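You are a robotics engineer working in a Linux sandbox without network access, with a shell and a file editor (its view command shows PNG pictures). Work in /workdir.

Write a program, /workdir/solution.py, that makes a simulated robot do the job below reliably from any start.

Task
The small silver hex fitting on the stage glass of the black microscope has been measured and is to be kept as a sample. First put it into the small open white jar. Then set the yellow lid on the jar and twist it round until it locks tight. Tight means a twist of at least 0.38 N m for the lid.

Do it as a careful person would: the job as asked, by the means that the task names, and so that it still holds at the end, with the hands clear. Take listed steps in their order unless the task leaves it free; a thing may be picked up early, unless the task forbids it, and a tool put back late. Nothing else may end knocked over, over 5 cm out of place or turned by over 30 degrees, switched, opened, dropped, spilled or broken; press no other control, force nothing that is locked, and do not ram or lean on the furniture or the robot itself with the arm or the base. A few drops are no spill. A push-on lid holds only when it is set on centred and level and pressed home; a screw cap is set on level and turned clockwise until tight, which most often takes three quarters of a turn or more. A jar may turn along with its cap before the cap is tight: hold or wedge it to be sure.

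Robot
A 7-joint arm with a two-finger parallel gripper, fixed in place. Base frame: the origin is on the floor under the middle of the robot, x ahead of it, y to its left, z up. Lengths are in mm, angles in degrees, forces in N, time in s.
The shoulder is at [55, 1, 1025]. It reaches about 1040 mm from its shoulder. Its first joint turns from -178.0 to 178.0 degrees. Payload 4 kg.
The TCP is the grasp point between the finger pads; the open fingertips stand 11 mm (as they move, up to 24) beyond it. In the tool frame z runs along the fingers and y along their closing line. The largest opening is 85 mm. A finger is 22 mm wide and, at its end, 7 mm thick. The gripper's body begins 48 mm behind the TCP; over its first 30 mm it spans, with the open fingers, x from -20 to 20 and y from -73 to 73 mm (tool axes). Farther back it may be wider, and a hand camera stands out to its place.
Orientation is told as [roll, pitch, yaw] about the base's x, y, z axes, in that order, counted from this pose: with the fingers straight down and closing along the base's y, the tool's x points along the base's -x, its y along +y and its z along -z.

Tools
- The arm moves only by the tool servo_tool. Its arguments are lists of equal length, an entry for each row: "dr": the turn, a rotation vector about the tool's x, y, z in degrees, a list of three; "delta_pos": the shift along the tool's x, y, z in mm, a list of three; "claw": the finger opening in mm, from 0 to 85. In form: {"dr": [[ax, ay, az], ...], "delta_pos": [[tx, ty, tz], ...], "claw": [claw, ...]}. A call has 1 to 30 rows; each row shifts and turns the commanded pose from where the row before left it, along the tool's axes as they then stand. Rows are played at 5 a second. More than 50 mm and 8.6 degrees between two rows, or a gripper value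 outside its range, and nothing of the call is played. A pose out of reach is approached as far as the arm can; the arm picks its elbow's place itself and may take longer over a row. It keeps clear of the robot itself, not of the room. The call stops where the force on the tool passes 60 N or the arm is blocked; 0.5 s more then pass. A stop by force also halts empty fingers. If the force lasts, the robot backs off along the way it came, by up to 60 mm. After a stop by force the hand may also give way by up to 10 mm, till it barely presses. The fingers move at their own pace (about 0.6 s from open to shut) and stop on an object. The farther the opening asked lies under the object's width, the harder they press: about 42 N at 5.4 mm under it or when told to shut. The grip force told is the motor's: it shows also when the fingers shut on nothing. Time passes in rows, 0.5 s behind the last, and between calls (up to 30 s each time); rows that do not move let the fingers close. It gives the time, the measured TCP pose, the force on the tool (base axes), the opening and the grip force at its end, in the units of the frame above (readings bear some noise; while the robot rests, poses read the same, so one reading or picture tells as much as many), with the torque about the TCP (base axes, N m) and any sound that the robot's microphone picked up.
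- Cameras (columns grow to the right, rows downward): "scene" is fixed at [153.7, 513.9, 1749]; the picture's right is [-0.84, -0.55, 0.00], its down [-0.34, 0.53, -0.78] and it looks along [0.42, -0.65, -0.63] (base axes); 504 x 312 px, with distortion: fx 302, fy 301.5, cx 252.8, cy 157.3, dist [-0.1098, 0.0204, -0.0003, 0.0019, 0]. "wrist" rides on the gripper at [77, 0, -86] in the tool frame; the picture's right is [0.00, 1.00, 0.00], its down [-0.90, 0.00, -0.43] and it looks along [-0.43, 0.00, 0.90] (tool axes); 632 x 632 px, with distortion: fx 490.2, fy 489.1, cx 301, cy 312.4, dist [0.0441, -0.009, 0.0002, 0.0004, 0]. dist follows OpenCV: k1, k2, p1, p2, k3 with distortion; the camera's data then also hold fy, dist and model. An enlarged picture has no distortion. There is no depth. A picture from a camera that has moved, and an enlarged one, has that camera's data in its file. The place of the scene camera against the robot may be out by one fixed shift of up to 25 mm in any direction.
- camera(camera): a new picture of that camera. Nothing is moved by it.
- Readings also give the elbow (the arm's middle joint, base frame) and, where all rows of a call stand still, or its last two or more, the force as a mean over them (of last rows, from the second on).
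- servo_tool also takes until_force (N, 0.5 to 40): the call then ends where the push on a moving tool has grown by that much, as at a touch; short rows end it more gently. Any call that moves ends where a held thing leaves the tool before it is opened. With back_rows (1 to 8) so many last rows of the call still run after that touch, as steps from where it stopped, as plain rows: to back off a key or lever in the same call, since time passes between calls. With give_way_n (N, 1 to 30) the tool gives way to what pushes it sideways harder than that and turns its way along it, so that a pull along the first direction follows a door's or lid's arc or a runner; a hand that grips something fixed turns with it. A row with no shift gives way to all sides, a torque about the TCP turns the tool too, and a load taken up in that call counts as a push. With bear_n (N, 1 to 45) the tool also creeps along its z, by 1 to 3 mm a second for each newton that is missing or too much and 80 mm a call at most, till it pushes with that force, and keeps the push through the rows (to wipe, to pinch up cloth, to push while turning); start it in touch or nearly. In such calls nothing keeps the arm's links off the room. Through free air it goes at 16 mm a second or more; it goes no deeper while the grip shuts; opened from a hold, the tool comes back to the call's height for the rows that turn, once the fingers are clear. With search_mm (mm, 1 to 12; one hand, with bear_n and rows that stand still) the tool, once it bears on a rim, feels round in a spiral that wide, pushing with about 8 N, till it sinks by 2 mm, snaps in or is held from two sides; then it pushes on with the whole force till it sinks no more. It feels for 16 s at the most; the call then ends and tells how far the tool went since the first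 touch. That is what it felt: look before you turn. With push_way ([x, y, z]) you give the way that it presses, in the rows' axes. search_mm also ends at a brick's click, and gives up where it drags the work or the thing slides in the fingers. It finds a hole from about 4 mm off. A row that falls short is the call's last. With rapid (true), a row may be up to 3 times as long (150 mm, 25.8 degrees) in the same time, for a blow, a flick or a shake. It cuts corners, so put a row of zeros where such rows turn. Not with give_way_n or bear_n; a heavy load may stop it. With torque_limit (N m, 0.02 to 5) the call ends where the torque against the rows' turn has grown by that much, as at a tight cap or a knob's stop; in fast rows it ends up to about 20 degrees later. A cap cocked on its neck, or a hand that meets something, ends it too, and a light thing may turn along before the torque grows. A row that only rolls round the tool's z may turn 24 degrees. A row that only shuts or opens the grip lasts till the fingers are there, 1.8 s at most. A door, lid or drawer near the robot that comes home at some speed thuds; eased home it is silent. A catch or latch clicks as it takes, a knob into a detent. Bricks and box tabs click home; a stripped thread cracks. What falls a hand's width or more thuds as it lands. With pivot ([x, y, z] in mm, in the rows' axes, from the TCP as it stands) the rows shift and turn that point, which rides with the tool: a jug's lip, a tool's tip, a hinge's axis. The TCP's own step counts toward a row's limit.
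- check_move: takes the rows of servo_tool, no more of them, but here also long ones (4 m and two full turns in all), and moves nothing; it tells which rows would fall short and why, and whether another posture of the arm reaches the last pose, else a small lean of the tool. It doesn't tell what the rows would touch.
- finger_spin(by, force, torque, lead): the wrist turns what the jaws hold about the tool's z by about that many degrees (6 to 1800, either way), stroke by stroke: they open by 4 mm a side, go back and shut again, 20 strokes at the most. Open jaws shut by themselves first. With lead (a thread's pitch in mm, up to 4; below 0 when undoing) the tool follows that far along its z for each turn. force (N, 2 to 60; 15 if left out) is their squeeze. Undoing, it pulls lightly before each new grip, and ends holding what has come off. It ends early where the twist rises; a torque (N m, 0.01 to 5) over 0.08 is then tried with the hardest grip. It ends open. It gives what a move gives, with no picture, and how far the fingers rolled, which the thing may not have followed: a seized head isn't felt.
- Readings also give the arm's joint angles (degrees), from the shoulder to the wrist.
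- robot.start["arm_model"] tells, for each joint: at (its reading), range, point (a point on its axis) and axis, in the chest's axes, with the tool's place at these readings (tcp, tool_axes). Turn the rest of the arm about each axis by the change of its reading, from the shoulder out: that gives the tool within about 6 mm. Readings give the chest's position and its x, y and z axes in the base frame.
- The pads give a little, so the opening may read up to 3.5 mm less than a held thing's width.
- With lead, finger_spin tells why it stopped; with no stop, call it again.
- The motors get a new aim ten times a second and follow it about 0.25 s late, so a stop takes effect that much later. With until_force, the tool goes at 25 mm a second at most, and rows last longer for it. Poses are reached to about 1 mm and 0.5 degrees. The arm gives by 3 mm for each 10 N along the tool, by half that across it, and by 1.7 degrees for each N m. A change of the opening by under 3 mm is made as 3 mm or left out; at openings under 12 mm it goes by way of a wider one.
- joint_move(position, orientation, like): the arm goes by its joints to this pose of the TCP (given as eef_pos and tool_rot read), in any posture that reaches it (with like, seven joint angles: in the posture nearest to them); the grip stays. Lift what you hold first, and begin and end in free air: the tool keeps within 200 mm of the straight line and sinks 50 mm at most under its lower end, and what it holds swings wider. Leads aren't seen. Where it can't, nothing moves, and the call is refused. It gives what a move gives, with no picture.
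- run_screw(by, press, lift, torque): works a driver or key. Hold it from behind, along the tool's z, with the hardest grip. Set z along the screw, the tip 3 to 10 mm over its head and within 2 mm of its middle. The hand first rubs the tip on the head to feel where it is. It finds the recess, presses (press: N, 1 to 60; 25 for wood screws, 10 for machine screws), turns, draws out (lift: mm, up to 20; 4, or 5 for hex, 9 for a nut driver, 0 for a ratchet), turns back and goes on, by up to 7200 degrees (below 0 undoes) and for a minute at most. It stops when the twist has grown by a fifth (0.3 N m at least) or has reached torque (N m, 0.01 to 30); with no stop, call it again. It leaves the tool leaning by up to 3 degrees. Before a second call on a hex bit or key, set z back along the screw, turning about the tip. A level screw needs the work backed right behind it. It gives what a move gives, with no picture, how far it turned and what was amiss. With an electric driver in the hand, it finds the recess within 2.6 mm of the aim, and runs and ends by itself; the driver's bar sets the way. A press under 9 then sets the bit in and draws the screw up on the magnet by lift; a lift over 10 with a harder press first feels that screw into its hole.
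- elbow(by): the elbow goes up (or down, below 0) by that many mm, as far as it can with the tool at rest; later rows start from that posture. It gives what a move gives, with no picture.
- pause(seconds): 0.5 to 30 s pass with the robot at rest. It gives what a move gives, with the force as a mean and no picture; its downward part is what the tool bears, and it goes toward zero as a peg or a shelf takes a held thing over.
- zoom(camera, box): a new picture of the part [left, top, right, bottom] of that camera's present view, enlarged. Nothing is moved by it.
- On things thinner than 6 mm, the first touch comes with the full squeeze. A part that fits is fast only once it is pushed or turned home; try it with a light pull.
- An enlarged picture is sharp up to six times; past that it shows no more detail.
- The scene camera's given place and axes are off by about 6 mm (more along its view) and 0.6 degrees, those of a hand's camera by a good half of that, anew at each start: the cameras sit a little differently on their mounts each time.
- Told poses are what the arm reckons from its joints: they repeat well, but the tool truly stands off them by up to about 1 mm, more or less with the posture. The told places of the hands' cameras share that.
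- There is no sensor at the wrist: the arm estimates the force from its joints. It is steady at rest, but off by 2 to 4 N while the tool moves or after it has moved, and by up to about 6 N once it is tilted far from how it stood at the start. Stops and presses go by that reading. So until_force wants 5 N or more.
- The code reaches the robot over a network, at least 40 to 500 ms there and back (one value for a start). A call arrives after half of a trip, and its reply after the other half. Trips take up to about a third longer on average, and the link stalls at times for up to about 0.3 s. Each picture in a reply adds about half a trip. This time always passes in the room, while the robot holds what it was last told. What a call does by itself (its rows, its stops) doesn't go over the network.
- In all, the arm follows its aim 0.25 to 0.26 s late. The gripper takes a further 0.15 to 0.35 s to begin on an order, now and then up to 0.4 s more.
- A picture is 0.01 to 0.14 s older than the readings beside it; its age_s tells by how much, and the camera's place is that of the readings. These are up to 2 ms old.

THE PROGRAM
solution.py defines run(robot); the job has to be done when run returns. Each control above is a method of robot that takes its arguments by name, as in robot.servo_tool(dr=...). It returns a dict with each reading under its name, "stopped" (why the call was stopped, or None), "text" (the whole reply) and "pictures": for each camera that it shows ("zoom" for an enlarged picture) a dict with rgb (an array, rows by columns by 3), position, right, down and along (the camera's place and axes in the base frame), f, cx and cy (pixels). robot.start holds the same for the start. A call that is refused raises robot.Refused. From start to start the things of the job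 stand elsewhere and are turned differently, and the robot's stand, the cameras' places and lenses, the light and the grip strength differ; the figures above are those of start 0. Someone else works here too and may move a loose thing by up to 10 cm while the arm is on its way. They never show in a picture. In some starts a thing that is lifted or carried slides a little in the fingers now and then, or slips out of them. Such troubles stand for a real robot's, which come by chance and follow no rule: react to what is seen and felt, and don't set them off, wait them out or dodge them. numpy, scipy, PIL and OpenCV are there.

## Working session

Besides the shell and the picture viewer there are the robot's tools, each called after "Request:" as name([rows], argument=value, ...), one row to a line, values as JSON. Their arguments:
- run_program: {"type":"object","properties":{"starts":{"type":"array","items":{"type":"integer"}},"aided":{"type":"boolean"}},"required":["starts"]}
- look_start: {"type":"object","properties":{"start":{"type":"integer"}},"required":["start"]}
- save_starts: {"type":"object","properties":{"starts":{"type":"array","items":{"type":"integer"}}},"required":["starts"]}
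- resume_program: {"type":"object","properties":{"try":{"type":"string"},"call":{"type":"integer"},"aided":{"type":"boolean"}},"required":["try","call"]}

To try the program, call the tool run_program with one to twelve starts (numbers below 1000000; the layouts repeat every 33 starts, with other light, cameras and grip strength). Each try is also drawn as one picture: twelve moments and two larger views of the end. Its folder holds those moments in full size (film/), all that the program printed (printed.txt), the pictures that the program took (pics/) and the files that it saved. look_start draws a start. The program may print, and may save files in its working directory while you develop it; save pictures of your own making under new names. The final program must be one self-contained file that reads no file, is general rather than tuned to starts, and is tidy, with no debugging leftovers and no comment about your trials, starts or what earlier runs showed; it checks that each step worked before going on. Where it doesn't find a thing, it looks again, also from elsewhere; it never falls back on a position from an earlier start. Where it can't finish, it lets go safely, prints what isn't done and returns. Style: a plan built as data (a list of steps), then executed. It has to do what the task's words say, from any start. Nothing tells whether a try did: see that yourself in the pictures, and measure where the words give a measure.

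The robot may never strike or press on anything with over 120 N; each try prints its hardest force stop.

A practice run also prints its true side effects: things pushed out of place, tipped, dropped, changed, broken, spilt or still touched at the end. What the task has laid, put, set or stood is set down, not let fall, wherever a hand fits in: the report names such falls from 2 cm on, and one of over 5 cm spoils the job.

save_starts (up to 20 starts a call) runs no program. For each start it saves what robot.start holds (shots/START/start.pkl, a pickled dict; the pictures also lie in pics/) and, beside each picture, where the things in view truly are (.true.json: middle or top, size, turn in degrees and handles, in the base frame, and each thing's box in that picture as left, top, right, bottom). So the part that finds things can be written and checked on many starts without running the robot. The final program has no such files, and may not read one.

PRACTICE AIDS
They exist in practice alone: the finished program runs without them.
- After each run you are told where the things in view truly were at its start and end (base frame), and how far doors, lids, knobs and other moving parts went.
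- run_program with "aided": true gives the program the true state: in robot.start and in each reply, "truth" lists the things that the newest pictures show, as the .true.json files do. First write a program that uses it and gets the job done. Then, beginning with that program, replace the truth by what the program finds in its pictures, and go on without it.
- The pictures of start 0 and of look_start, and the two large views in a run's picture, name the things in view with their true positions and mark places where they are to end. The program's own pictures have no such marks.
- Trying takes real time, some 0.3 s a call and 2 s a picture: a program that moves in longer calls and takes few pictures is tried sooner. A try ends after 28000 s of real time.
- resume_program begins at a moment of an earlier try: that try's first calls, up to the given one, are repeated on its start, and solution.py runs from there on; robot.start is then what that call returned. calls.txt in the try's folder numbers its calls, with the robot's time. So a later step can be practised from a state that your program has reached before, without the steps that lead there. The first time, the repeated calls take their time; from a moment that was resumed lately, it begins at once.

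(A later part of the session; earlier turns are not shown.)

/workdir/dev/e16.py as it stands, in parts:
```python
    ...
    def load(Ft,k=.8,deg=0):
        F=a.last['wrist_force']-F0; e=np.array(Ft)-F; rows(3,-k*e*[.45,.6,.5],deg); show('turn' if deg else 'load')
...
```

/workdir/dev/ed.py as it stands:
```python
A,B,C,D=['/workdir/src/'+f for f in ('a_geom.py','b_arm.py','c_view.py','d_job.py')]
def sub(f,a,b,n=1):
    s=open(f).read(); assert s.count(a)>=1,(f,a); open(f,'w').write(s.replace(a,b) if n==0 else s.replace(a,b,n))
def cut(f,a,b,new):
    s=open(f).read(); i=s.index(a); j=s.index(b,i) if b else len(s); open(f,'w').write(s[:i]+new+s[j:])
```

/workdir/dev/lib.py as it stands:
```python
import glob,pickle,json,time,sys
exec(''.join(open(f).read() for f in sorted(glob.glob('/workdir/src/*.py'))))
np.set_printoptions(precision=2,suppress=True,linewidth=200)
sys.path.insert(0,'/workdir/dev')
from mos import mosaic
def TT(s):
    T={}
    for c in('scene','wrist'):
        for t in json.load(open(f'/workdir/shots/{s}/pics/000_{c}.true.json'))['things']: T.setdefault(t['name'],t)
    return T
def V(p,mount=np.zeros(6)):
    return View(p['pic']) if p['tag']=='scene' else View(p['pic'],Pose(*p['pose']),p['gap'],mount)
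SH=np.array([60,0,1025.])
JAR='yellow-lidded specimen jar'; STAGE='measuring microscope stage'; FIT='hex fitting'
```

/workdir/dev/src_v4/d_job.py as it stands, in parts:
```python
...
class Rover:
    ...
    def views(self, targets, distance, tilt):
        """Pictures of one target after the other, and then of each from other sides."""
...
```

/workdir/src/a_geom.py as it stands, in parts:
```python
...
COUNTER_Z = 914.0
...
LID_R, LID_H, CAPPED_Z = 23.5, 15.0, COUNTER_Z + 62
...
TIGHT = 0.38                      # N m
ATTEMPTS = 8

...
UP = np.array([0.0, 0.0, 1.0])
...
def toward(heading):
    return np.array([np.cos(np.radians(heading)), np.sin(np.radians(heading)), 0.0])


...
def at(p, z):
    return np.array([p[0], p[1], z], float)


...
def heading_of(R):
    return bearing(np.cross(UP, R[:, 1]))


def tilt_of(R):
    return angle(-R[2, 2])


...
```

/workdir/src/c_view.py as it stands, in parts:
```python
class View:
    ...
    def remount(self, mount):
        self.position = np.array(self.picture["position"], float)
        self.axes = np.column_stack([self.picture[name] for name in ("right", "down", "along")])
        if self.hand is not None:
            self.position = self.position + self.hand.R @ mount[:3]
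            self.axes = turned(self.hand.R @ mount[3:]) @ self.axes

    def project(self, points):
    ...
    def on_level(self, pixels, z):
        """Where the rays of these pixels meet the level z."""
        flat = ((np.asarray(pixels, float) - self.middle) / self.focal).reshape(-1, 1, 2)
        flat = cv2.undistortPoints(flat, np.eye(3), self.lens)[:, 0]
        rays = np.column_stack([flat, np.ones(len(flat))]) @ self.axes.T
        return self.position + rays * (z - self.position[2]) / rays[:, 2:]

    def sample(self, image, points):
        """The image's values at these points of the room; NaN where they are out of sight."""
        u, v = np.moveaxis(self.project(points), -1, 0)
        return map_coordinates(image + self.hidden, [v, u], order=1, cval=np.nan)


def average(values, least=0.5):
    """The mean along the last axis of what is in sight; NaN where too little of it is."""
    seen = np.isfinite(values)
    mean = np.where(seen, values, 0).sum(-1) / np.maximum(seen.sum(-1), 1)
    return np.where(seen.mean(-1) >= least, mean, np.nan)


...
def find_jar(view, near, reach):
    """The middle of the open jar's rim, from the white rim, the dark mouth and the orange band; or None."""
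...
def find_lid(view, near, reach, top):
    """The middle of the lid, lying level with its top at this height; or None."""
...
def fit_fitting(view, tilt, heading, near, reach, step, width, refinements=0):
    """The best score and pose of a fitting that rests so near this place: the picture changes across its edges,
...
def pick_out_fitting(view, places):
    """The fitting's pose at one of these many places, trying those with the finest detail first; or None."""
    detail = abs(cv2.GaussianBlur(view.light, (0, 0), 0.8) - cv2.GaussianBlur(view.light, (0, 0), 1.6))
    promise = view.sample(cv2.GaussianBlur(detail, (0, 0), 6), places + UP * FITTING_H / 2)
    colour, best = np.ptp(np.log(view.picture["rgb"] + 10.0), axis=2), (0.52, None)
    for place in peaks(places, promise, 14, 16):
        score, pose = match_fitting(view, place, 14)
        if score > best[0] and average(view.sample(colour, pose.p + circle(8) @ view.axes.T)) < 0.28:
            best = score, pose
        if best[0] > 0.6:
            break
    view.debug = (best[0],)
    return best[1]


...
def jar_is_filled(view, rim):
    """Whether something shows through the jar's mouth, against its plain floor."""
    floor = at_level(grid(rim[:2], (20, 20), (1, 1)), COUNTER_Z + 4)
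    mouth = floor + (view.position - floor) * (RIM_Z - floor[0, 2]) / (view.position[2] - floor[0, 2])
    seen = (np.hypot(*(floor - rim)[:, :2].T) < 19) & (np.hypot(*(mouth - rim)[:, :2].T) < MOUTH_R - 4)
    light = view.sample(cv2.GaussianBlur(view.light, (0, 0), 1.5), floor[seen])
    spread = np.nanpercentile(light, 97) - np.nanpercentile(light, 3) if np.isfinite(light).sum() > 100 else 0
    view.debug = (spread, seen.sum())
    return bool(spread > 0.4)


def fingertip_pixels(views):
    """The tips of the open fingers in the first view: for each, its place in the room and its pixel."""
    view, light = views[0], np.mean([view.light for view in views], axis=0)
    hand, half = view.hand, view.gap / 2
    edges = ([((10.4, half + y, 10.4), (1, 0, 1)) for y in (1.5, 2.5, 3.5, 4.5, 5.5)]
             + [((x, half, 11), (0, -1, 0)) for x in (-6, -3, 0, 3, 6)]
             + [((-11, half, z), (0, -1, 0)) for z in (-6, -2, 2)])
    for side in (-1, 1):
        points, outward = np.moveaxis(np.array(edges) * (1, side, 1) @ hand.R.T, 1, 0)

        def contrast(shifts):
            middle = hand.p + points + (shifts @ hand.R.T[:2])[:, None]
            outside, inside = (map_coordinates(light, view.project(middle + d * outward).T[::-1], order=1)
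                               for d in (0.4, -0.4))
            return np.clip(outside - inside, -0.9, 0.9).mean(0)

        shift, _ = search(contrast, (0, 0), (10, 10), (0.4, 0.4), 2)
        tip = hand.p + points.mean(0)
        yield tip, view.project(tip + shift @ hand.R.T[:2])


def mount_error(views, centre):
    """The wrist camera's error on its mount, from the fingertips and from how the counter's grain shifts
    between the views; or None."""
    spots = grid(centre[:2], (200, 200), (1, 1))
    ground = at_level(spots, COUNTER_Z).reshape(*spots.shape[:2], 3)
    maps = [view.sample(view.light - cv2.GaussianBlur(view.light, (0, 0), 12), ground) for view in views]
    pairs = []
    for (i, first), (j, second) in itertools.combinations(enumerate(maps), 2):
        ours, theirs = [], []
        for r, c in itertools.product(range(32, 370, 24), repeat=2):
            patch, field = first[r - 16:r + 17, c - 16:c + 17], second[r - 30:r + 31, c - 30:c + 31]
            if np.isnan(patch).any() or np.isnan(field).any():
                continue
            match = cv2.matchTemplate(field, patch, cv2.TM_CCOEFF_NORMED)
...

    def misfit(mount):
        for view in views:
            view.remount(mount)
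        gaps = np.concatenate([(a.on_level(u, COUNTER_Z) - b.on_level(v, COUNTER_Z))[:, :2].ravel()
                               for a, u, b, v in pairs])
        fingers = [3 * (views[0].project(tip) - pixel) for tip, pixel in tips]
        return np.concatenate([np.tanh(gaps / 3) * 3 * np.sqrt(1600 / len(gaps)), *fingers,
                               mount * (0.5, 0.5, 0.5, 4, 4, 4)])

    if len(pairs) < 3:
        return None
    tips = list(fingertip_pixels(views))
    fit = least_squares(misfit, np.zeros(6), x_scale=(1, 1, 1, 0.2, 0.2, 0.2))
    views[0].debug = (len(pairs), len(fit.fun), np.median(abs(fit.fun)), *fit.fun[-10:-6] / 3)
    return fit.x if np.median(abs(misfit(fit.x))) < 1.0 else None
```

View /workdir/pics/m.png

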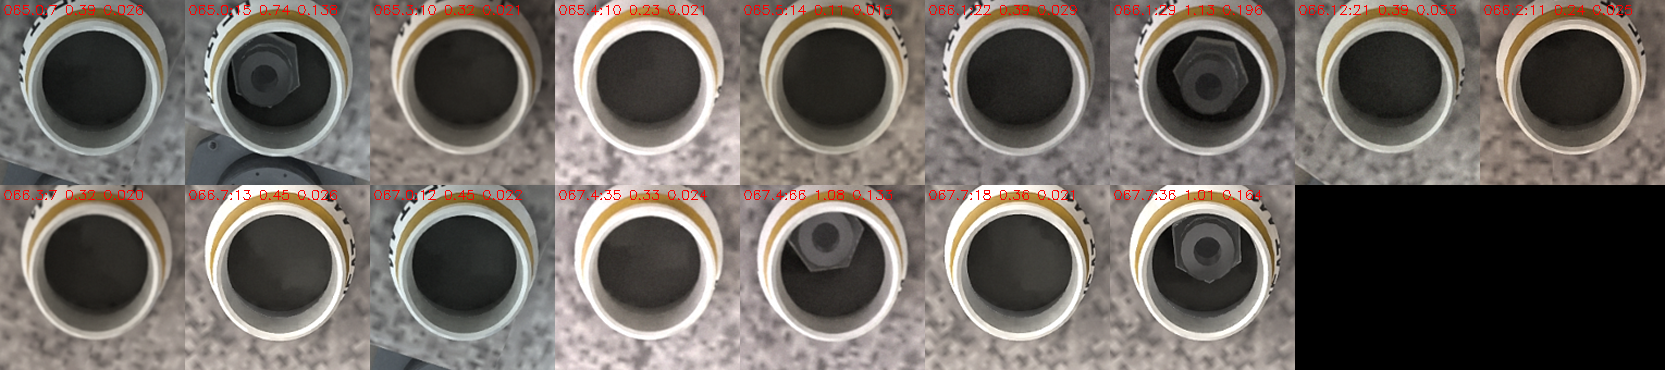

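```bash
cd /workdir; cat > /tmp/e.py <<'E'
exec(open('dev/ed.py').read())
cut(C,'    light = view.sample(cv2.GaussianBlur(view.light, (0, 0), 1.5), floor[seen])','\n\ndef fingertip','''    edges = np.nanpercentile(view.sample(view.detail(1.5, 4), floor[seen]), 95)
    view.debug = (edges,)
    return bool(edges > 0.07)
''')
sub(C,'''    detail = abs(cv2.GaussianBlur(view.light, (0, 0), 0.8) - cv2.GaussianBlur(view.light, (0, 0), 1.6))
    promise = view.sample(cv2.GaussianBlur(detail, (0, 0), 6), places''','''    promise = view.sample(blurred(view.detail(0.8, 1.6), 6), places''')
sub(C,'view.light - cv2.GaussianBlur(view.light, (0, 0), 12)','view.light - blurred(view.light, 12)')
sub(C,'''    def sample(self, image, points):''','''    def detail(self, finest, coarsest):
        """How much the light varies between these two sizes in pixels."""
        return abs(blurred(self.light, finest) - blurred(self.light, coarsest))

    def sample(self, image, points):''')
sub(C,'def average(','''def blurred(image, pixels):
    return cv2.GaussianBlur(image, (0, 0), pixels)


def average(''')
cut(C,'    def misfit(mount):','    if len(pairs) < 3:','''    def misfit(errors):
        """The errors are those of the mount and, last, of the counter's height as the arm reckons it."""
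        for view in views:
            view.remount(errors[:6])
        z = COUNTER_Z + errors[6]
        gaps = np.concatenate([(a.on_level(u, z) - b.on_level(v, z))[:, :2].ravel() for a, u, b, v in pairs])
        fingers = [FW * (views[0].project(tip) - pixel) for tip, pixel in tips]
        return np.concatenate([np.tanh(gaps / 3) * 3 * np.sqrt(1600 / len(gaps)), *fingers,
                               errors * (0.5, 0.5, 0.5, 4, 4, 4, ZW)])

''')
sub(C,"np.zeros(6), x_scale=(1, 1, 1, 0.2, 0.2, 0.2))","np.zeros(7), x_scale=(1, 1, 1, 0.2, 0.2, 0.2, 1))")
sub(C,"*fit.fun[-10:-6] / 3)","*fit.fun[-11:-7] / FW, fit.x[6])")
sub(C,"return fit.x if np.median","return fit.x[:6] if np.median")
sub(A,'ATTEMPTS = 8','FW, ZW = 6, 2\nATTEMPTS = 8')
E
python /tmp/e.py; cat > dev/acc2.py <<'E'
exec(open('/workdir/dev/lib.py').read())
from multiprocessing import Pool
def one(a):
    global FW,ZW
    d,FW,ZW=a
    pics,_=pickle.load(open(d+'/pics.pkl','rb')); E=[]
    S=[p for p in pics if p['tag'].startswith('survey')][:5]
    f=[x for p in S for x in p['finds'] if x[0]=='mount_error']
    if not f: return None
    vs=[V(p) for p in S]; mount=mount_error(vs,f[0][2][0])
    if mount is None: return None
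    for p in pics:
        T={t['name']:t for t in p['truth'] or []}; v=None
        for k in (JAR,'lid',FIT):
            if k not in T or T[k].get('tilt',0)>1: continue
            c=np.array(T[k]['centre'],float)
            if np.linalg.norm(c-p['pose'][0])>140 or k==FIT and (p['gap']<30 or c[2] not in (929,1155)) or k=='lid' and c[2] not in (921,968) or k==JAR and c[2]!=943: continue
            v=v or V(p,mount)
            if k==FIT: q=max((fit_fitting(v,0,h,c-UP*15,5,1,1,1) for h in (0,15,30,45)),key=lambda f:f[0]); q=q[1].p if q[0]>.5 else None
            else: q=find_jar(v,c,5) if k==JAR else find_lid(v,c,5,COUNTER_Z+15 if c[2]<930 else CAPPED_Z)
            if q is None: continue
            e=at(q-c,0); R=p['pose'][1]; h=toward(heading_of(R))
            if np.linalg.norm(e)<9: E.append((tilt_of(R),e@h,e@np.cross(UP,h)))
    E=np.array(E).reshape(-1,3)
    return d.split('/')[-1],mount,vs[0].debug[3:],[E[s,1:3].mean(0) if s.any() else np.full(2,np.nan) for lo,hi in((0,15),(15,45),(45,90)) for s in [(E[:,0]>=lo)&(E[:,0]<hi)]]
D=sorted(sum((glob.glob(f'/workdir/runs/{n}_start*') for n in sys.argv[2:]),[]))
for fw,zw in eval(sys.argv[1]):
    with Pool(2) as p: R=[r for r in p.map(one,[(d,fw,zw) for d in D]) if r]
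    E=np.array([r[3] for r in R]); print(fw,zw,'mean',np.nanmean(E,0).ravel(),'sd',np.nanstd(E,0).ravel(),'res',np.mean([r[2] for r in R],0),np.std([r[2] for r in R],0))
E
time python dev/acc2.py "[(3,100),(6,100),(6,2),(6,.5),(12,2)]" 065 066 067
```

```text
3 100 mean [ 0.09  0.6   0.06  0.06 -0.4  -0.32] sd [0.58 0.67 0.62 0.43 1.06 0.68] res [-1.   -0.3   0.2  -1.58 -0.01] [1.16 1.18 0.98 1.16 0.01]
6 100 mean [ 0.35  0.78  0.17  0.12 -0.14 -0.3 ] sd [0.46 0.81 0.62 0.38 0.98 0.79] res [-0.34 -0.06  0.06 -0.53 -0.01] [0.34 0.41 0.34 0.36 0.01]
6 2 mean [ 0.4   0.76  0.2   0.13 -0.05 -0.27] sd [0.43 0.81 0.62 0.38 0.94 0.73] res [-0.26  0.1  -0.04 -0.39 -0.68] [0.33 0.36 0.32 0.35 0.72]
6 0.5 mean [ 0.4   0.77  0.2   0.13 -0.05 -0.27] sd [0.43 0.8  0.62 0.38 0.94 0.73] res [-0.25  0.11 -0.04 -0.38 -0.69] [0.33 0.36 0.32 0.35 0.74]
12 2 mean [ 0.47  0.83  0.21  0.11 -0.05 -0.27] sd [0.43 0.88 0.67 0.38 0.92 0.73] res [-0.07  0.03 -0.01 -0.11 -0.69] [0.09 0.1  0.09 0.1  0.73]
real	0m44.786s
user	1m20.746s
sys	0m4.931s
```

```bash
cd /workdir && ls && ls dev src && wc -l src/*.py && cat dev/mk.sh && cat dev/harness.py
```

```text
dev
pics
runs
shots
solution.py
src
start0
tab.py
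dev:
acc.py
acc2.py
acc3.py
base.py
comp.py
drop.py
e1.py
e10.py
e11.py
e12.py
e13.py
e14.py
e15.py
e16.py
e17.py
e18.py
e2.py
e3.py
e4.py
e5.py
e6.py
e7.py
e8.py
e9.py
ed.py
fd.py
g.sh
harness.py
l.sh
lay.py
lay2.py
lay3.py
lay4.py
lay5.py
lay6.py
lay7.py
lay8.py
lay9.py
layouts.pkl
lg.sh
lib.py
lp.py
lp2.py
lp3.py
lp4.py
lp5.py
lp6.py
lp7.py
m1.py
m2.py
m3.py
m4.py
m5.py
m6.py
m7.py
mk.sh
mock.py
mos.py
mv.py
pv.py
res.py
sites.pkl
sites2.pkl
slide.py
src_v1
src_v2
src_v3
src_v4
state.py
stop.py
sum.py
t1.py
t10.py
t11.py
t12.py
t2.py
t3.py
t4.py
t5.py
t6.py
t7.py
t8.py
t9.py
v1.py
v2.py
v3.py
v4.py
v5.py
v6.py
v7.py
x1.py
x10.py
x11.py
x12.py
x13.py
x14.py
x2.py
x3.py
x4.py
x5.py
x6.py
x7.py
x8.py
x9.py

src:
a_geom.py
b_arm.py
c_view.py
d_job.py
  271 src/a_geom.py
  140 src/b_arm.py
  352 src/c_view.py
  714 src/d_job.py
 1477 total
cd /workdir; cat src/*.py "$@" > solution.py; python -m pyflakes solution.py 2>/dev/null; python -c "import ast;ast.parse(open('solution.py').read())"


import pickle, sys, time, traceback
_run = run
ATTEMPTS = 5
def run(robot):
    sys.stdout = open('log.txt', 'w', buffering=1)
    np.set_printoptions(precision=1, suppress=True, linewidth=220)
    pics, T, G = [], {}, globals()
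    short = {'hex fitting': 'fit', 'yellow-lidded specimen jar': 'jar', 'lid': 'lid'}
    def who(n=3):
        return '<'.join(f.name for f in traceback.extract_stack()[::-1] if f.name not in ('who', 'call', 'look', 'play', '<genexpr>', 'wrapped', 'run', '<module>', '_run_code', '_run_module_as_main'))[:70]
    def note(r):
        for t in r.get('truth') or []: T[t['name']] = t
    def truth(r):
        out = []
        d = {short[t['name']]: t for t in r.get('truth') or [] if t['name'] in short}
        for n, t in d.items(): out.append(f"{n}{[int(v) for v in t['centre']]}y{t.get('yaw'):.0f}t{t.get('tilt')}")
        if 'jar' in d and 'lid' in d and d['lid']['centre'][2] > 950: out.append(f"REL {wrap(d['lid']['yaw'] - d['jar']['yaw']):.0f}")
        return ' '.join(out)
    note(robot.start); print('start', truth(robot.start))
    class Spy:
        start, Refused, n = robot.start, robot.Refused, 0
        def __getattr__(s, name):
            def call(**kw):
                Spy.n += 1
                try: r = getattr(robot, name)(**kw)
                except robot.Refused as e:
                    print(Spy.n, name, 'REFUSED', str(e)[:150], who()); raise
                if name == 'check_move':
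                    if 'would fall short' in r: print(Spy.n, 'check_move SHORT', r['text'][:200].replace('\n', ' '), who())
                elif name == 'zoom': pass
                elif name == 'camera':
                    note(r); print(Spy.n, f'PIC {len(pics)}', who(), '|', truth(r))
                    pics.append(dict(tag=who(), pic=r['pictures'][kw['camera']], pose=tuple(job[0].arm.pose), truth=r.get('truth'), gap=job[0].arm.gap, mount=job[0].mount if job else None, finds=[], site=(job[0].site.origin, job[0].site.yaw) if job[0].site else None))
                else:
                    R = Rotation.from_euler('xyz', r['tool_rot'], degrees=True).as_matrix() @ TOOL_AT_ZERO
                    extra = [l for l in r['text'].split('\n') if l.split(':')[0] not in ('t', 'eef_pos', 'tool_rot', 'wrist_force', 'mean force', 'ft_torque', 'finger_gap', 'finger_force', 'joint angles', 'elbow', 'chest position', 'chest axes', "joints allow a turn about the tool's z of")]
                    print(Spy.n, f"t{r['t']:.0f}", name[:5], '<'.join(who().split('<')[:3]), np.array(r['eef_pos']), f"h{heading_of(R):.1f} t{np.degrees(np.arccos(np.clip(-R[2,2],-1,1))):.1f} r{np.degrees(R[2,1]):.1f}", 'F', np.array(r['wrist_force']), 'Tz', r['ft_torque'][2], 'g', r['finger_gap'], r['finger_force'], 'q', np.round(r['joint angles']).astype(int), ' '.join(extra)[:130])
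                return r
            return call
    def spy(name):
        f = G[name]
        def wrapped(view, *a):
            t = time.process_time(); r = f(view, *a); v = view[0] if isinstance(view, list) else view
            s = r if not isinstance(r, (Pose, Site)) else (r.origin, round(r.yaw, 1)) if isinstance(r, Site) else (r.p, 'axis', np.degrees(r.R[:2, 2]))
            print('   ', name, s, [round(float(x), 2) for x in getattr(v, 'debug', ())], f'{time.process_time() - t:.1f}s')
            if pics: pics[-1]['finds'].append((name, tuple(r) if isinstance(r, Pose) else (r.origin, r.yaw) if isinstance(r, Site) else r, [tuple(x) if isinstance(x, Pose) else x for x in a if not isinstance(x, Site)]))
            return r
        G[name] = wrapped
    for name in [n for n in G if n.startswith('find_') and n not in ('find_loose_lid', 'find_capped_jar')] + ['pick_out_fitting', 'mount_error', 'jar_shows', 'jar_is_filled']: spy(name)
    job = []; init = Job.__init__
    def keep(self, r): init(self, r); job.append(self)
    Job.__init__ = keep
    def probe(self, *v):
        if 'truth' in robot.start and 'PROBES' in G:
            Spy.n += 1; print('# probe', np.array(v), truth(robot.camera(camera='wrist')))
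        else: print('# probe', np.array(v))
    Job.probe = probe
    def plain(v):
        if isinstance(v, Pose): return ('Pose', v.p, v.R)
        if isinstance(v, Hold): return ('Hold',) + tuple(map(plain, v))
        if isinstance(v, Site): return ('Site', v.origin, v.yaw)
        if isinstance(v, dict): return v.copy()
        if isinstance(v, tuple): return ('tuple',) + tuple(map(plain, v))
        return v
    def fancy(v):
        if isinstance(v, tuple): return Pose(*v[1:]) if v[0] == 'Pose' else Site(*v[1:]) if v[0] == 'Site' else Hold(*map(fancy, v[1:])) if v[0] == 'Hold' else tuple(map(fancy, v[1:]))
        return v
    states = {}
    def marked(step):
        def action(j):
            print('STEP', step.name, 'call', Spy.n)
            states[Spy.n] = dict(step=step.name, job={k: plain(v) for k, v in j.__dict__.items() if k not in ('robot', 'arm', 'kinematics')}, claw=j.arm.claw,
                start={**{k: Spy.start[k] for k in ('arm_model', 'chest position')}, **{k: v for k, v in j.arm.reading.items() if k not in ('pictures', 'truth')}})
            pickle.dump(states, open('states.pkl', 'wb'))
            step.action(j)
        return step._replace(action=action)
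    PLAN[:] = map(marked, PLAN)
    if 'STATE' in G:
        import base64
        st = pickle.loads(base64.b64decode(STATE)); Spy.start = st['start']; Spy.n = st['n']
        def keep(self, r):
            init(self, r); job.append(self); self.arm.claw = st['claw']
            for k, v in st['job'].items(): setattr(self, k, fancy(v))
        Job.__init__ = keep
    try: _run(Spy())
    except Exception: traceback.print_exc(file=sys.stdout)
    finally: pickle.dump((pics, T), open('pics.pkl', 'wb'))
```

```bash
cd /workdir && cat src/a_geom.py src/b_arm.py
```

```text
"""Put the hex fitting from the microscope's stage glass into the jar and screw the yellow lid on tight.

Lengths are in mm, angles in degrees and forces in N. Everything is found with the cameras. One hand cannot
hold the jar and turn the lid, so for the last twist the jar is wedged between the counter and the front of
the microscope's base, and afterwards it is put back where it stood.
"""
import contextlib
import functools
import itertools
from collections import Counter, namedtuple

import cv2
import numpy as np
from scipy.ndimage import map_coordinates
from scipy.optimize import least_squares
from scipy.sparse.csgraph import dijkstra
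from scipy.spatial.transform import Rotation

# The workplace and the things, heights above the floor.
COUNTER_Z = 914.0
CLUTTER_Z = COUNTER_Z + 65        # nothing loose on the counter is taller
GLASS_Z, GLASS_HALF = 1140.0, 75.0
BASE_FRONT = -140.0               # from the lens axis to the front of the microscope's base
COUNTER_EDGE = -264.0             # from the lens axis to the counter's front edge
JAR_R, NECK_R, MOUTH_R, RIM_Z = 28.0, 21.0, 18.0, COUNTER_Z + 58
LID_R, LID_H, CAPPED_Z = 23.5, 15.0, COUNTER_Z + 62
HEX_R, HEX_H, STUB_R, BORE_R, FITTING_H = 15.0, 11.0, 10.0, 4.7, 30.0
RESTS = {0: FITTING_H / 2, 99: 12.2, 180: FITTING_H / 2}      # how the fitting can rest: tilt, height of its middle
COUNTER_SPOTS = [(-110, 400), (-110, 620), (-140, 260), (90, 420), (-140, 820)]     # in the microscope's frame
LANDING_SPOTS = [(-110, 300), (-200, 80), (-110, 480), (60, 290), (-200, -130)]     # likewise

# The robot.
MAST, MAST_R = (-50.0, 185.0), 36.0           # the post behind the arm
ARM_R = 80.0
CAMERA, CAMERA_AIM = np.array([77.0, 0.0, -86.0]), np.array([-0.43, 0.0, 0.90])
FINGERTIP = 23.6                  # beyond the TCP when the fingers are shut
GIVE = 0.4                        # about how far the arm gives, mm for each N

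# How things are handled.
FITTING_GRIP = 13.0               # from the fitting's middle to where it is taken
CAP_GRIP_Z = COUNTER_Z + 69
JAR_GRIP_Z, LIFT = COUNTER_Z + 56.5, 12.0
JAR_TILTS = (30.0, 70.0, 50.0)    # of the hand that carries the jar; the flat ones reach under the stage
BEFORE_BASE, BESIDE_BASE = 180.0, 220.0
WEDGE_Y, LANE_X, LANE_Y = 47.0, -206.0, 420.0       # between the dial and the feed screw, and the free way there
THREAD, THREAD_PUSH = 400.0, 14.0             # a turn and a push that run the lid down its thread
EDGE_SIDE = 64.0                  # where the fingers bear on the lid's edge, from straight opposite the base
EDGE_SLOPE, EDGE_STROKE = 40.0, 14.0          # how their tips slope there, and how far they may drive the edge
EDGE_FORCE = np.array([-33.0, 13.0, 40.0])    # on the hand at the end of a twist, in the microscope's frame
TIGHT = 0.38                      # N m
FW, ZW = 6, 2
ATTEMPTS = 8

# The microscope and its surroundings in its own frame: x toward the wall, y to the left.
BOXES = np.array([
    (-118, 118, -210, 210, 1080, 1140),       # stage
    (-124, 124, -124, 124, 1005, 1080),       # cross slide
    (-140, 295, -178, 178, 914, 1008),        # base
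    (-216, -118, -92, -34, 1032, 1092),       # feed screw
    (-168, -137, 96, 126, 963, 993),          # lamp dial
    (35, 155, -48, 48, 1310, 1900),           # head
    (148, 285, -75, 75, 1005, 1900),          # column
    (-150, 330, -900, -215, 914, 1200),       # readout
    (60, 330, -900, -150, 1200, 1900),        # monitor
    (300, 900, -2000, 2000, 0, 3000),         # wall
], float)
POSTS = [(42.0, 1260.0, 1293.0), (35.0, 1290.0, 1900.0)]     # ring light and lens: radius, bottom, top

UP = np.array([0.0, 0.0, 1.0])
TOOL_AT_ZERO = np.diag([-1.0, 1.0, -1.0])
Pose = namedtuple("Pose", "p R")
Hold = namedtuple("Hold", "name gap hand thing")


class Setback(Exception):
    """A step did not work this time."""


def unit(v):
    return np.asarray(v, float) / np.linalg.norm(v)


def wrap(degrees, period=360.0):
    return (degrees + period / 2) % period - period / 2


def toward(heading):
    return np.array([np.cos(np.radians(heading)), np.sin(np.radians(heading)), 0.0])


def bearing(v):
    return float(np.degrees(np.arctan2(v[1], v[0])))


def angle(cosine):
    return float(np.degrees(np.arccos(np.clip(cosine, -1, 1))))


def at(p, z):
    return np.array([p[0], p[1], z], float)


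def at_level(places, z):
    flat = places.reshape(-1, 2)
    return np.column_stack([flat, np.full(len(flat), z)])


def apart(p, q):
    return float(np.hypot(p[0] - q[0], p[1] - q[1]))


def turned(degrees):
    """The matrix of a rotation vector."""
    return Rotation.from_rotvec(degrees, degrees=True).as_matrix()


def turn_between(R0, R1):
    """The rotation vector from R0 to R1 in the axes of R0."""
    return Rotation.from_matrix(R0.T @ R1).as_rotvec(degrees=True)


def tool(heading, tilt=0.0):
    """Tool axes with the fingers raised by tilt toward the heading, closing level, the camera on top."""
    ahead, s, c = toward(heading), np.sin(np.radians(tilt)), np.cos(np.radians(tilt))
    x, z = ahead * c + UP * s, ahead * s - UP * c
    return np.column_stack([x, np.cross(z, x), z])


def heading_of(R):
    return bearing(np.cross(UP, R[:, 1]))


def tilt_of(R):
    return angle(-R[2, 2])


def shifted(pose, by):
    return Pose(pose.p + by, pose.R)


def between(a, b, step, degrees):
    """Evenly spaced poses on the straight way from a (left out) to b."""
    turn = turn_between(a.R, b.R)
    n = int(max(1, np.ceil(np.linalg.norm(b.p - a.p) / step), np.ceil(np.linalg.norm(turn) / degrees)))
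    return [Pose(a.p + (b.p - a.p) * k / n, a.R @ turned(turn * k / n)) for k in range(1, n + 1)]


def moved_with(hand, then, thing):
    """Where a thing is that lay so when the hand, which has held it since, was at the pose then."""
    turn = hand.R @ then.R.T
    return Pose(hand.p + turn @ (thing.p - then.p), turn @ thing.R)


def standing(hand, thing, place):
    """The pose of the hand that stands the thing in it at this place: upright, or on its head if it is so now."""
    turn = Rotation.align_vectors([UP if thing.R[2, 2] > -0.7 else -UP], [thing.R[:, 2]])[0].as_matrix()
    return Pose(place + turn @ (hand.p - thing.p), turn @ hand.R)


def spun(pose, place, degrees):
    """The pose, turned about the vertical through this place."""
    turn = turned(UP * degrees)
    return Pose(place + turn @ (pose.p - place), turn @ pose.R)


def grid(centre, spans, steps):
    axes = [c + np.arange(-span, span + step / 2, step) for c, span, step in zip(centre, spans, steps)]
    return np.stack(np.meshgrid(*axes, indexing="ij"), -1)


def circle(radius, n=48):
    a = np.linspace(0, 2 * np.pi, n, endpoint=False)
    return radius * np.column_stack([np.cos(a), np.sin(a), np.zeros(n)])


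def cheapest_chain(costs, passable):
    """The cheapest chain of passable links from the first node to the last, without the first; or None."""
    passable = functools.cache(passable)
    while True:
        _, before = dijkstra(costs, indices=0, return_predecessors=True)
        chain = [len(costs) - 1]
        while before[chain[0]] >= 0:
            chain.insert(0, before[chain[0]])
        if len(chain) == 1:
            return None
        links = list(zip(chain, chain[1:]))
        blocked = next((link for link in links[-1:] + links if not passable(*link)), None)
        if blocked is None:
            return chain[1:]
        costs[blocked] = np.inf


def cheapest_picks(costs, changes):
    """One column for each row of costs, so that these and the costs of changing column are least; or None."""
    totals = [costs[0]]
    for row in costs[1:]:
        totals.append((totals[-1][:, None] + changes).min(0) + row)
    picks = [totals[-1].argmin()]
    for total in totals[-2::-1]:
        picks.insert(0, (total + changes[:, picks[0]]).argmin())
    return picks if np.isfinite(totals[-1].min()) else None


def box_edges(*spans):
    axes = [np.linspace(lo, hi, int(abs(hi - lo) / 12) + 2) for lo, hi in spans]
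    return [p for p in itertools.product(*axes) if sum(v in span for v, span in zip(p, spans)) >= 2]


def finger_parts(opening):
    """Points on the edges of each finger's pad and links, in the tool frame."""
    half, tip = opening / 2, 24 - opening ** 2 / 560
    parts = [((-11, 11), (half, half + 9), (tip - 40, tip)),
             ((-14, 14), (half + 3, half + 26), (tip - 62, tip - 36)),
             ((-18, 18), (half / 2 + 12, half / 2 + 52), (-80, tip - 62))]
    return [np.array(box_edges(*part)) * (1, side, 1) for part in parts for side in (-1, 1)]


@functools.cache
def hand_points(opening):
    """Points on the outside of the hand, its camera and the wrist, in the tool frame; with no opening, no fingers."""
    camera = [(x, y, z) for x, z in ((77, -115), (88, -109), (99, -103), (93, -93), (87, -84), (66, -95))
              for y in (-14, 0, 14)]
    housings = box_edges((-55, -32), (-20, 20), (-122, -85)) + box_edges((35, 81), (-51, 51), (-167, -140))
    wrist = [circle(38 if z > -250 else 48, 16) + z * UP for z in range(-350, -70, 25)]
    return np.vstack([camera, housings] + wrist + (finger_parts(opening) if opening else []))


class Site:
    """The microscope's frame and the room that it leaves."""

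    def __init__(self, centre, yaw):
        self.origin, self.yaw, self.axes = at(centre, 0), yaw, turned(UP * yaw)

    def local(self, points):
        return (points - self.origin) @ self.axes

    def point(self, x, y, z):
        return self.origin + self.axes @ (x, y, z)

    def below(self, point):
        """The place on the stage or the counter under a point."""
        x, y, z = self.local(point)
        return at(point, GLASS_Z if abs(x) < BOXES[0, 1] and abs(y) < BOXES[0, 3] and z >= GLASS_Z else COUNTER_Z)

    def distance(self, points):
        """How far each point is from the microscope and the mast."""
        p = self.local(points)
        out = np.maximum(BOXES[:, 0::2] - p[..., None, :], p[..., None, :] - BOXES[:, 1::2])
        gaps = [np.linalg.norm(np.maximum(out, 0), axis=-1).min(-1),
                np.linalg.norm(points[..., :2] - MAST, axis=-1) - MAST_R]
        r, z = np.hypot(p[..., 0], p[..., 1]), p[..., 2]
        gaps += [np.hypot(np.maximum(r - radius, 0), z - np.clip(z, lo, hi)) for radius, lo, hi in POSTS]
        return np.min(gaps, axis=0)

    def open_places(self, near, reach, eye):
        """Places round near, on the stage or the counter as that is, where a small thing shows from this eye."""
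        places = at_level(grid(near[:2], (reach, reach), (4, 4)), near[2])
        x, y, _ = self.local(places).T
        places = places[(abs(x) < BOXES[0, 1] - 12) & (abs(y) < BOXES[0, 3] - 12) if near[2] >= GLASS_Z
                        else x > COUNTER_EDGE + 15]
        gaps = self.distance(np.linspace(places + UP * 15, eye, 16))
        return places[(gaps[0] > 12) & (gaps.min(0) > 4)]

    def clearance(self, poses, opening, floor=0.0, things=()):
        """A row each for the microscope, a floor and these loose things: its gap to the hand at each pose."""
        points = np.array([pose.p + hand_points(opening) @ pose.R.T for pose in poses])
        gaps = [self.distance(points), points[..., 2] - floor]
        for thing in things:
            beside = np.linalg.norm((points - thing)[..., :2], axis=-1) - JAR_R
            gaps.append(np.hypot(np.maximum(beside, 0), np.maximum(points[..., 2] - thing[2] - 6, 0)))
        return np.min(gaps, axis=2)


class Kinematics:
    """The arm's geometry, from the model that the robot tells."""

    def __init__(self, start):
        model, chest = start["arm_model"], np.array(start["chest position"])
        self.angles, self.limits = np.array(model["at"]), np.array(model["range"], float)
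        self.points = np.array(model["point"]) + chest
        self.axes = np.array([unit(axis) for axis in model["axis"]])
        self.tcp = Pose(np.array(model["tcp"]) + chest, np.array(model["tool_axes"]).T)
        self.shoulder = at(self.points[0], self.points[1][2])
        self.upper_arm = float(np.linalg.norm(self.points[3] - self.points[1]))
        self.forearm = float(np.linalg.norm(self.points[5] - self.points[3]))
        self.hand_length = float((self.tcp.p - self.points[5]) @ self.tcp.R[:, 2])

    def pose(self, joints):
        R, shift = np.eye(3), np.zeros(3)
        for turn, point in zip(turned(self.axes * (joints - self.angles)[:, None]), self.points):
            shift, R = shift + R @ (point - turn @ point), R @ turn
        return Pose(R @ self.tcp.p + shift, R @ self.tcp.R)

    def wrist(self, pose):
        return pose.p - self.hand_length * pose.R[:, 2] - self.shoulder

    def posture(self, pose):
        """The joint angles that reach the pose with the wrist bent forward and the elbow up, or aside from the mast."""
        wrist, upper, fore = self.wrist(pose), self.upper_arm, self.forearm
        reach, ahead = min(np.linalg.norm(wrist), upper + fore - 1), bearing(wrist)
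        rise = angle((reach ** 2 + upper ** 2 - fore ** 2) / (2 * upper * reach))
        aside = turned(unit(wrist) * np.clip(1.5 * (ahead - 70), 0, 50))
        elbow = aside @ turned(toward(ahead - 90) * rise) @ unit(wrist) * upper
        swing = ahead + wrap(bearing(elbow) - ahead, 180)
        lean = np.degrees(np.arctan2(elbow @ toward(swing), elbow[2]))
        R = turned(UP * swing) @ turned((0, lean, 0))
        forearm = R.T @ unit(wrist - elbow)
        twist, bend = bearing(forearm), angle(forearm[2])
        hand = (R @ turned(UP * twist) @ turned((0, bend, 0))).T @ pose.R
        return np.array([swing, lean, -twist, bend, -bearing(hand[:, 2]), angle(hand[2, 2]), bearing(hand[2])])

    def links(self, joints):
        """Points along the upper arm and the forearm."""
        R = turned(UP * joints[0]) @ turned((0, joints[1], 0))
        elbow = self.shoulder + self.upper_arm * R[:, 2]
        wrist = elbow + self.forearm * (R @ turned(-UP * joints[2]) @ turned((0, joints[3], 0)))[:, 2]
        return np.vstack([np.linspace(self.shoulder, elbow, 6), np.linspace(elbow, wrist, 9)])

    def ease(self, pose):
        """Up to 1 where the arm holds this pose freely; below 0 where it is stretched, folded or locked straight."""
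        wrist, joints = self.wrist(pose), self.posture(pose)
        slack = self.upper_arm + self.forearm - np.linalg.norm(wrist)
        spare = np.minimum(joints - self.limits[:, 0], self.limits[:, 1] - joints).min()
        return min(1, (slack - 8) / 70, (np.hypot(*wrist[:2]) - 90) / 90, (joints[5] - 10) / 25, (spare - 3) / 12)


class Arm:
    """Moves of the tool to poses in the base frame."""

    def __init__(self, robot):
        self.robot, self.reading, self.claw = robot, robot.start, 85.0
        self.kinematics = Kinematics(robot.start)

    @property
    def pose(self):
        turn = Rotation.from_euler("xyz", self.reading["tool_rot"], degrees=True).as_matrix()
        return Pose(np.array(self.reading["eef_pos"], float), turn @ TOOL_AT_ZERO)

    @property
    def joints(self):
        return np.array(self.reading["joint angles"], float)

    @property
    def force(self):
        return np.array(self.reading.get("mean force", self.reading["wrist_force"]), float)

    @property
    def torque(self):
        return np.array(self.reading["ft_torque"], float)

    @property
    def gap(self):
        return self.reading["finger_gap"]

    def rows(self, poses):
        pairs = list(zip([self.pose] + poses, poses))
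        return {"dr": [turn_between(a.R, b.R).tolist() for a, b in pairs],
                "delta_pos": [(a.R.T @ (b.p - a.p)).tolist() for a, b in pairs],
                "claw": [float(self.claw)] * len(pairs)}

    def play(self, poses, **options):
        """Play one row for each pose; tells why the arm stopped early, or None."""
        rows = self.rows(poses)
        for first in range(0, len(poses), 30):
            self.reading = self.robot.servo_tool(**{k: v[first:first + 30] for k, v in rows.items()}, **options)
            if self.reading["stopped"]:
                return self.reading["stopped"]
        return None

    def move(self, *goals, step=30.0, **options):
        """Go straight from goal to goal, with a halt after each long stretch; it is a setback not to arrive."""
        poses = []
        for a, b in zip((self.pose,) + goals, goals):
            poses += between(a, b, step, 7.0) + [b] * int(np.linalg.norm(b.p - a.p) > step)
        stopped = self.play(poses, **options)
        if not stopped and np.linalg.norm(self.pose.p - goals[-1].p) > 6:
            stopped = self.play(between(self.pose, goals[-1], step, 7.0), **options)
        if stopped or np.linalg.norm(self.pose.p - goals[-1].p) > 8:
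            raise Setback(f"the arm did not get there ({stopped or 'out of reach'})")

    def settle(self, goal, **options):
        """Go to the goal, and once more if much error is left."""
        self.move(goal, **options)
        if np.linalg.norm(self.pose.p - goal.p) > 1.2 or np.linalg.norm(turn_between(self.pose.R, goal.R)) > 1:
            self.move(goal, **options)

    def feel(self, by, force=6.0):
        """Creep along this shift; tells whether something was touched."""
        return bool(self.play(between(self.pose, shifted(self.pose, by), 2.0, 7.0), until_force=force))

    def grip(self, opening):
        if opening != self.claw:
            self.claw = opening
            self.play([self.pose])

    def rest(self):
        self.play([self.pose] * 2)

    def unload(self):
        """Give way to what the tool presses on, so that nothing springs when the fingers open."""
        for _ in range(3):
            if np.linalg.norm(self.force) > 6:
                self.play(between(self.pose, shifted(self.pose, self.force * GIVE), 4.0, 7.0))

    def swing(self, pose):
        """Go by the joints to the pose."""
        angles = Rotation.from_matrix(pose.R @ TOOL_AT_ZERO).as_euler("xyz", degrees=True)
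        self.reading = self.robot.joint_move(position=pose.p.tolist(), orientation=angles.tolist(),
                                             like=self.kinematics.posture(pose).tolist())
        if self.reading["stopped"]:
            raise Setback(f"the arm did not get there ({self.reading['stopped']})")
```

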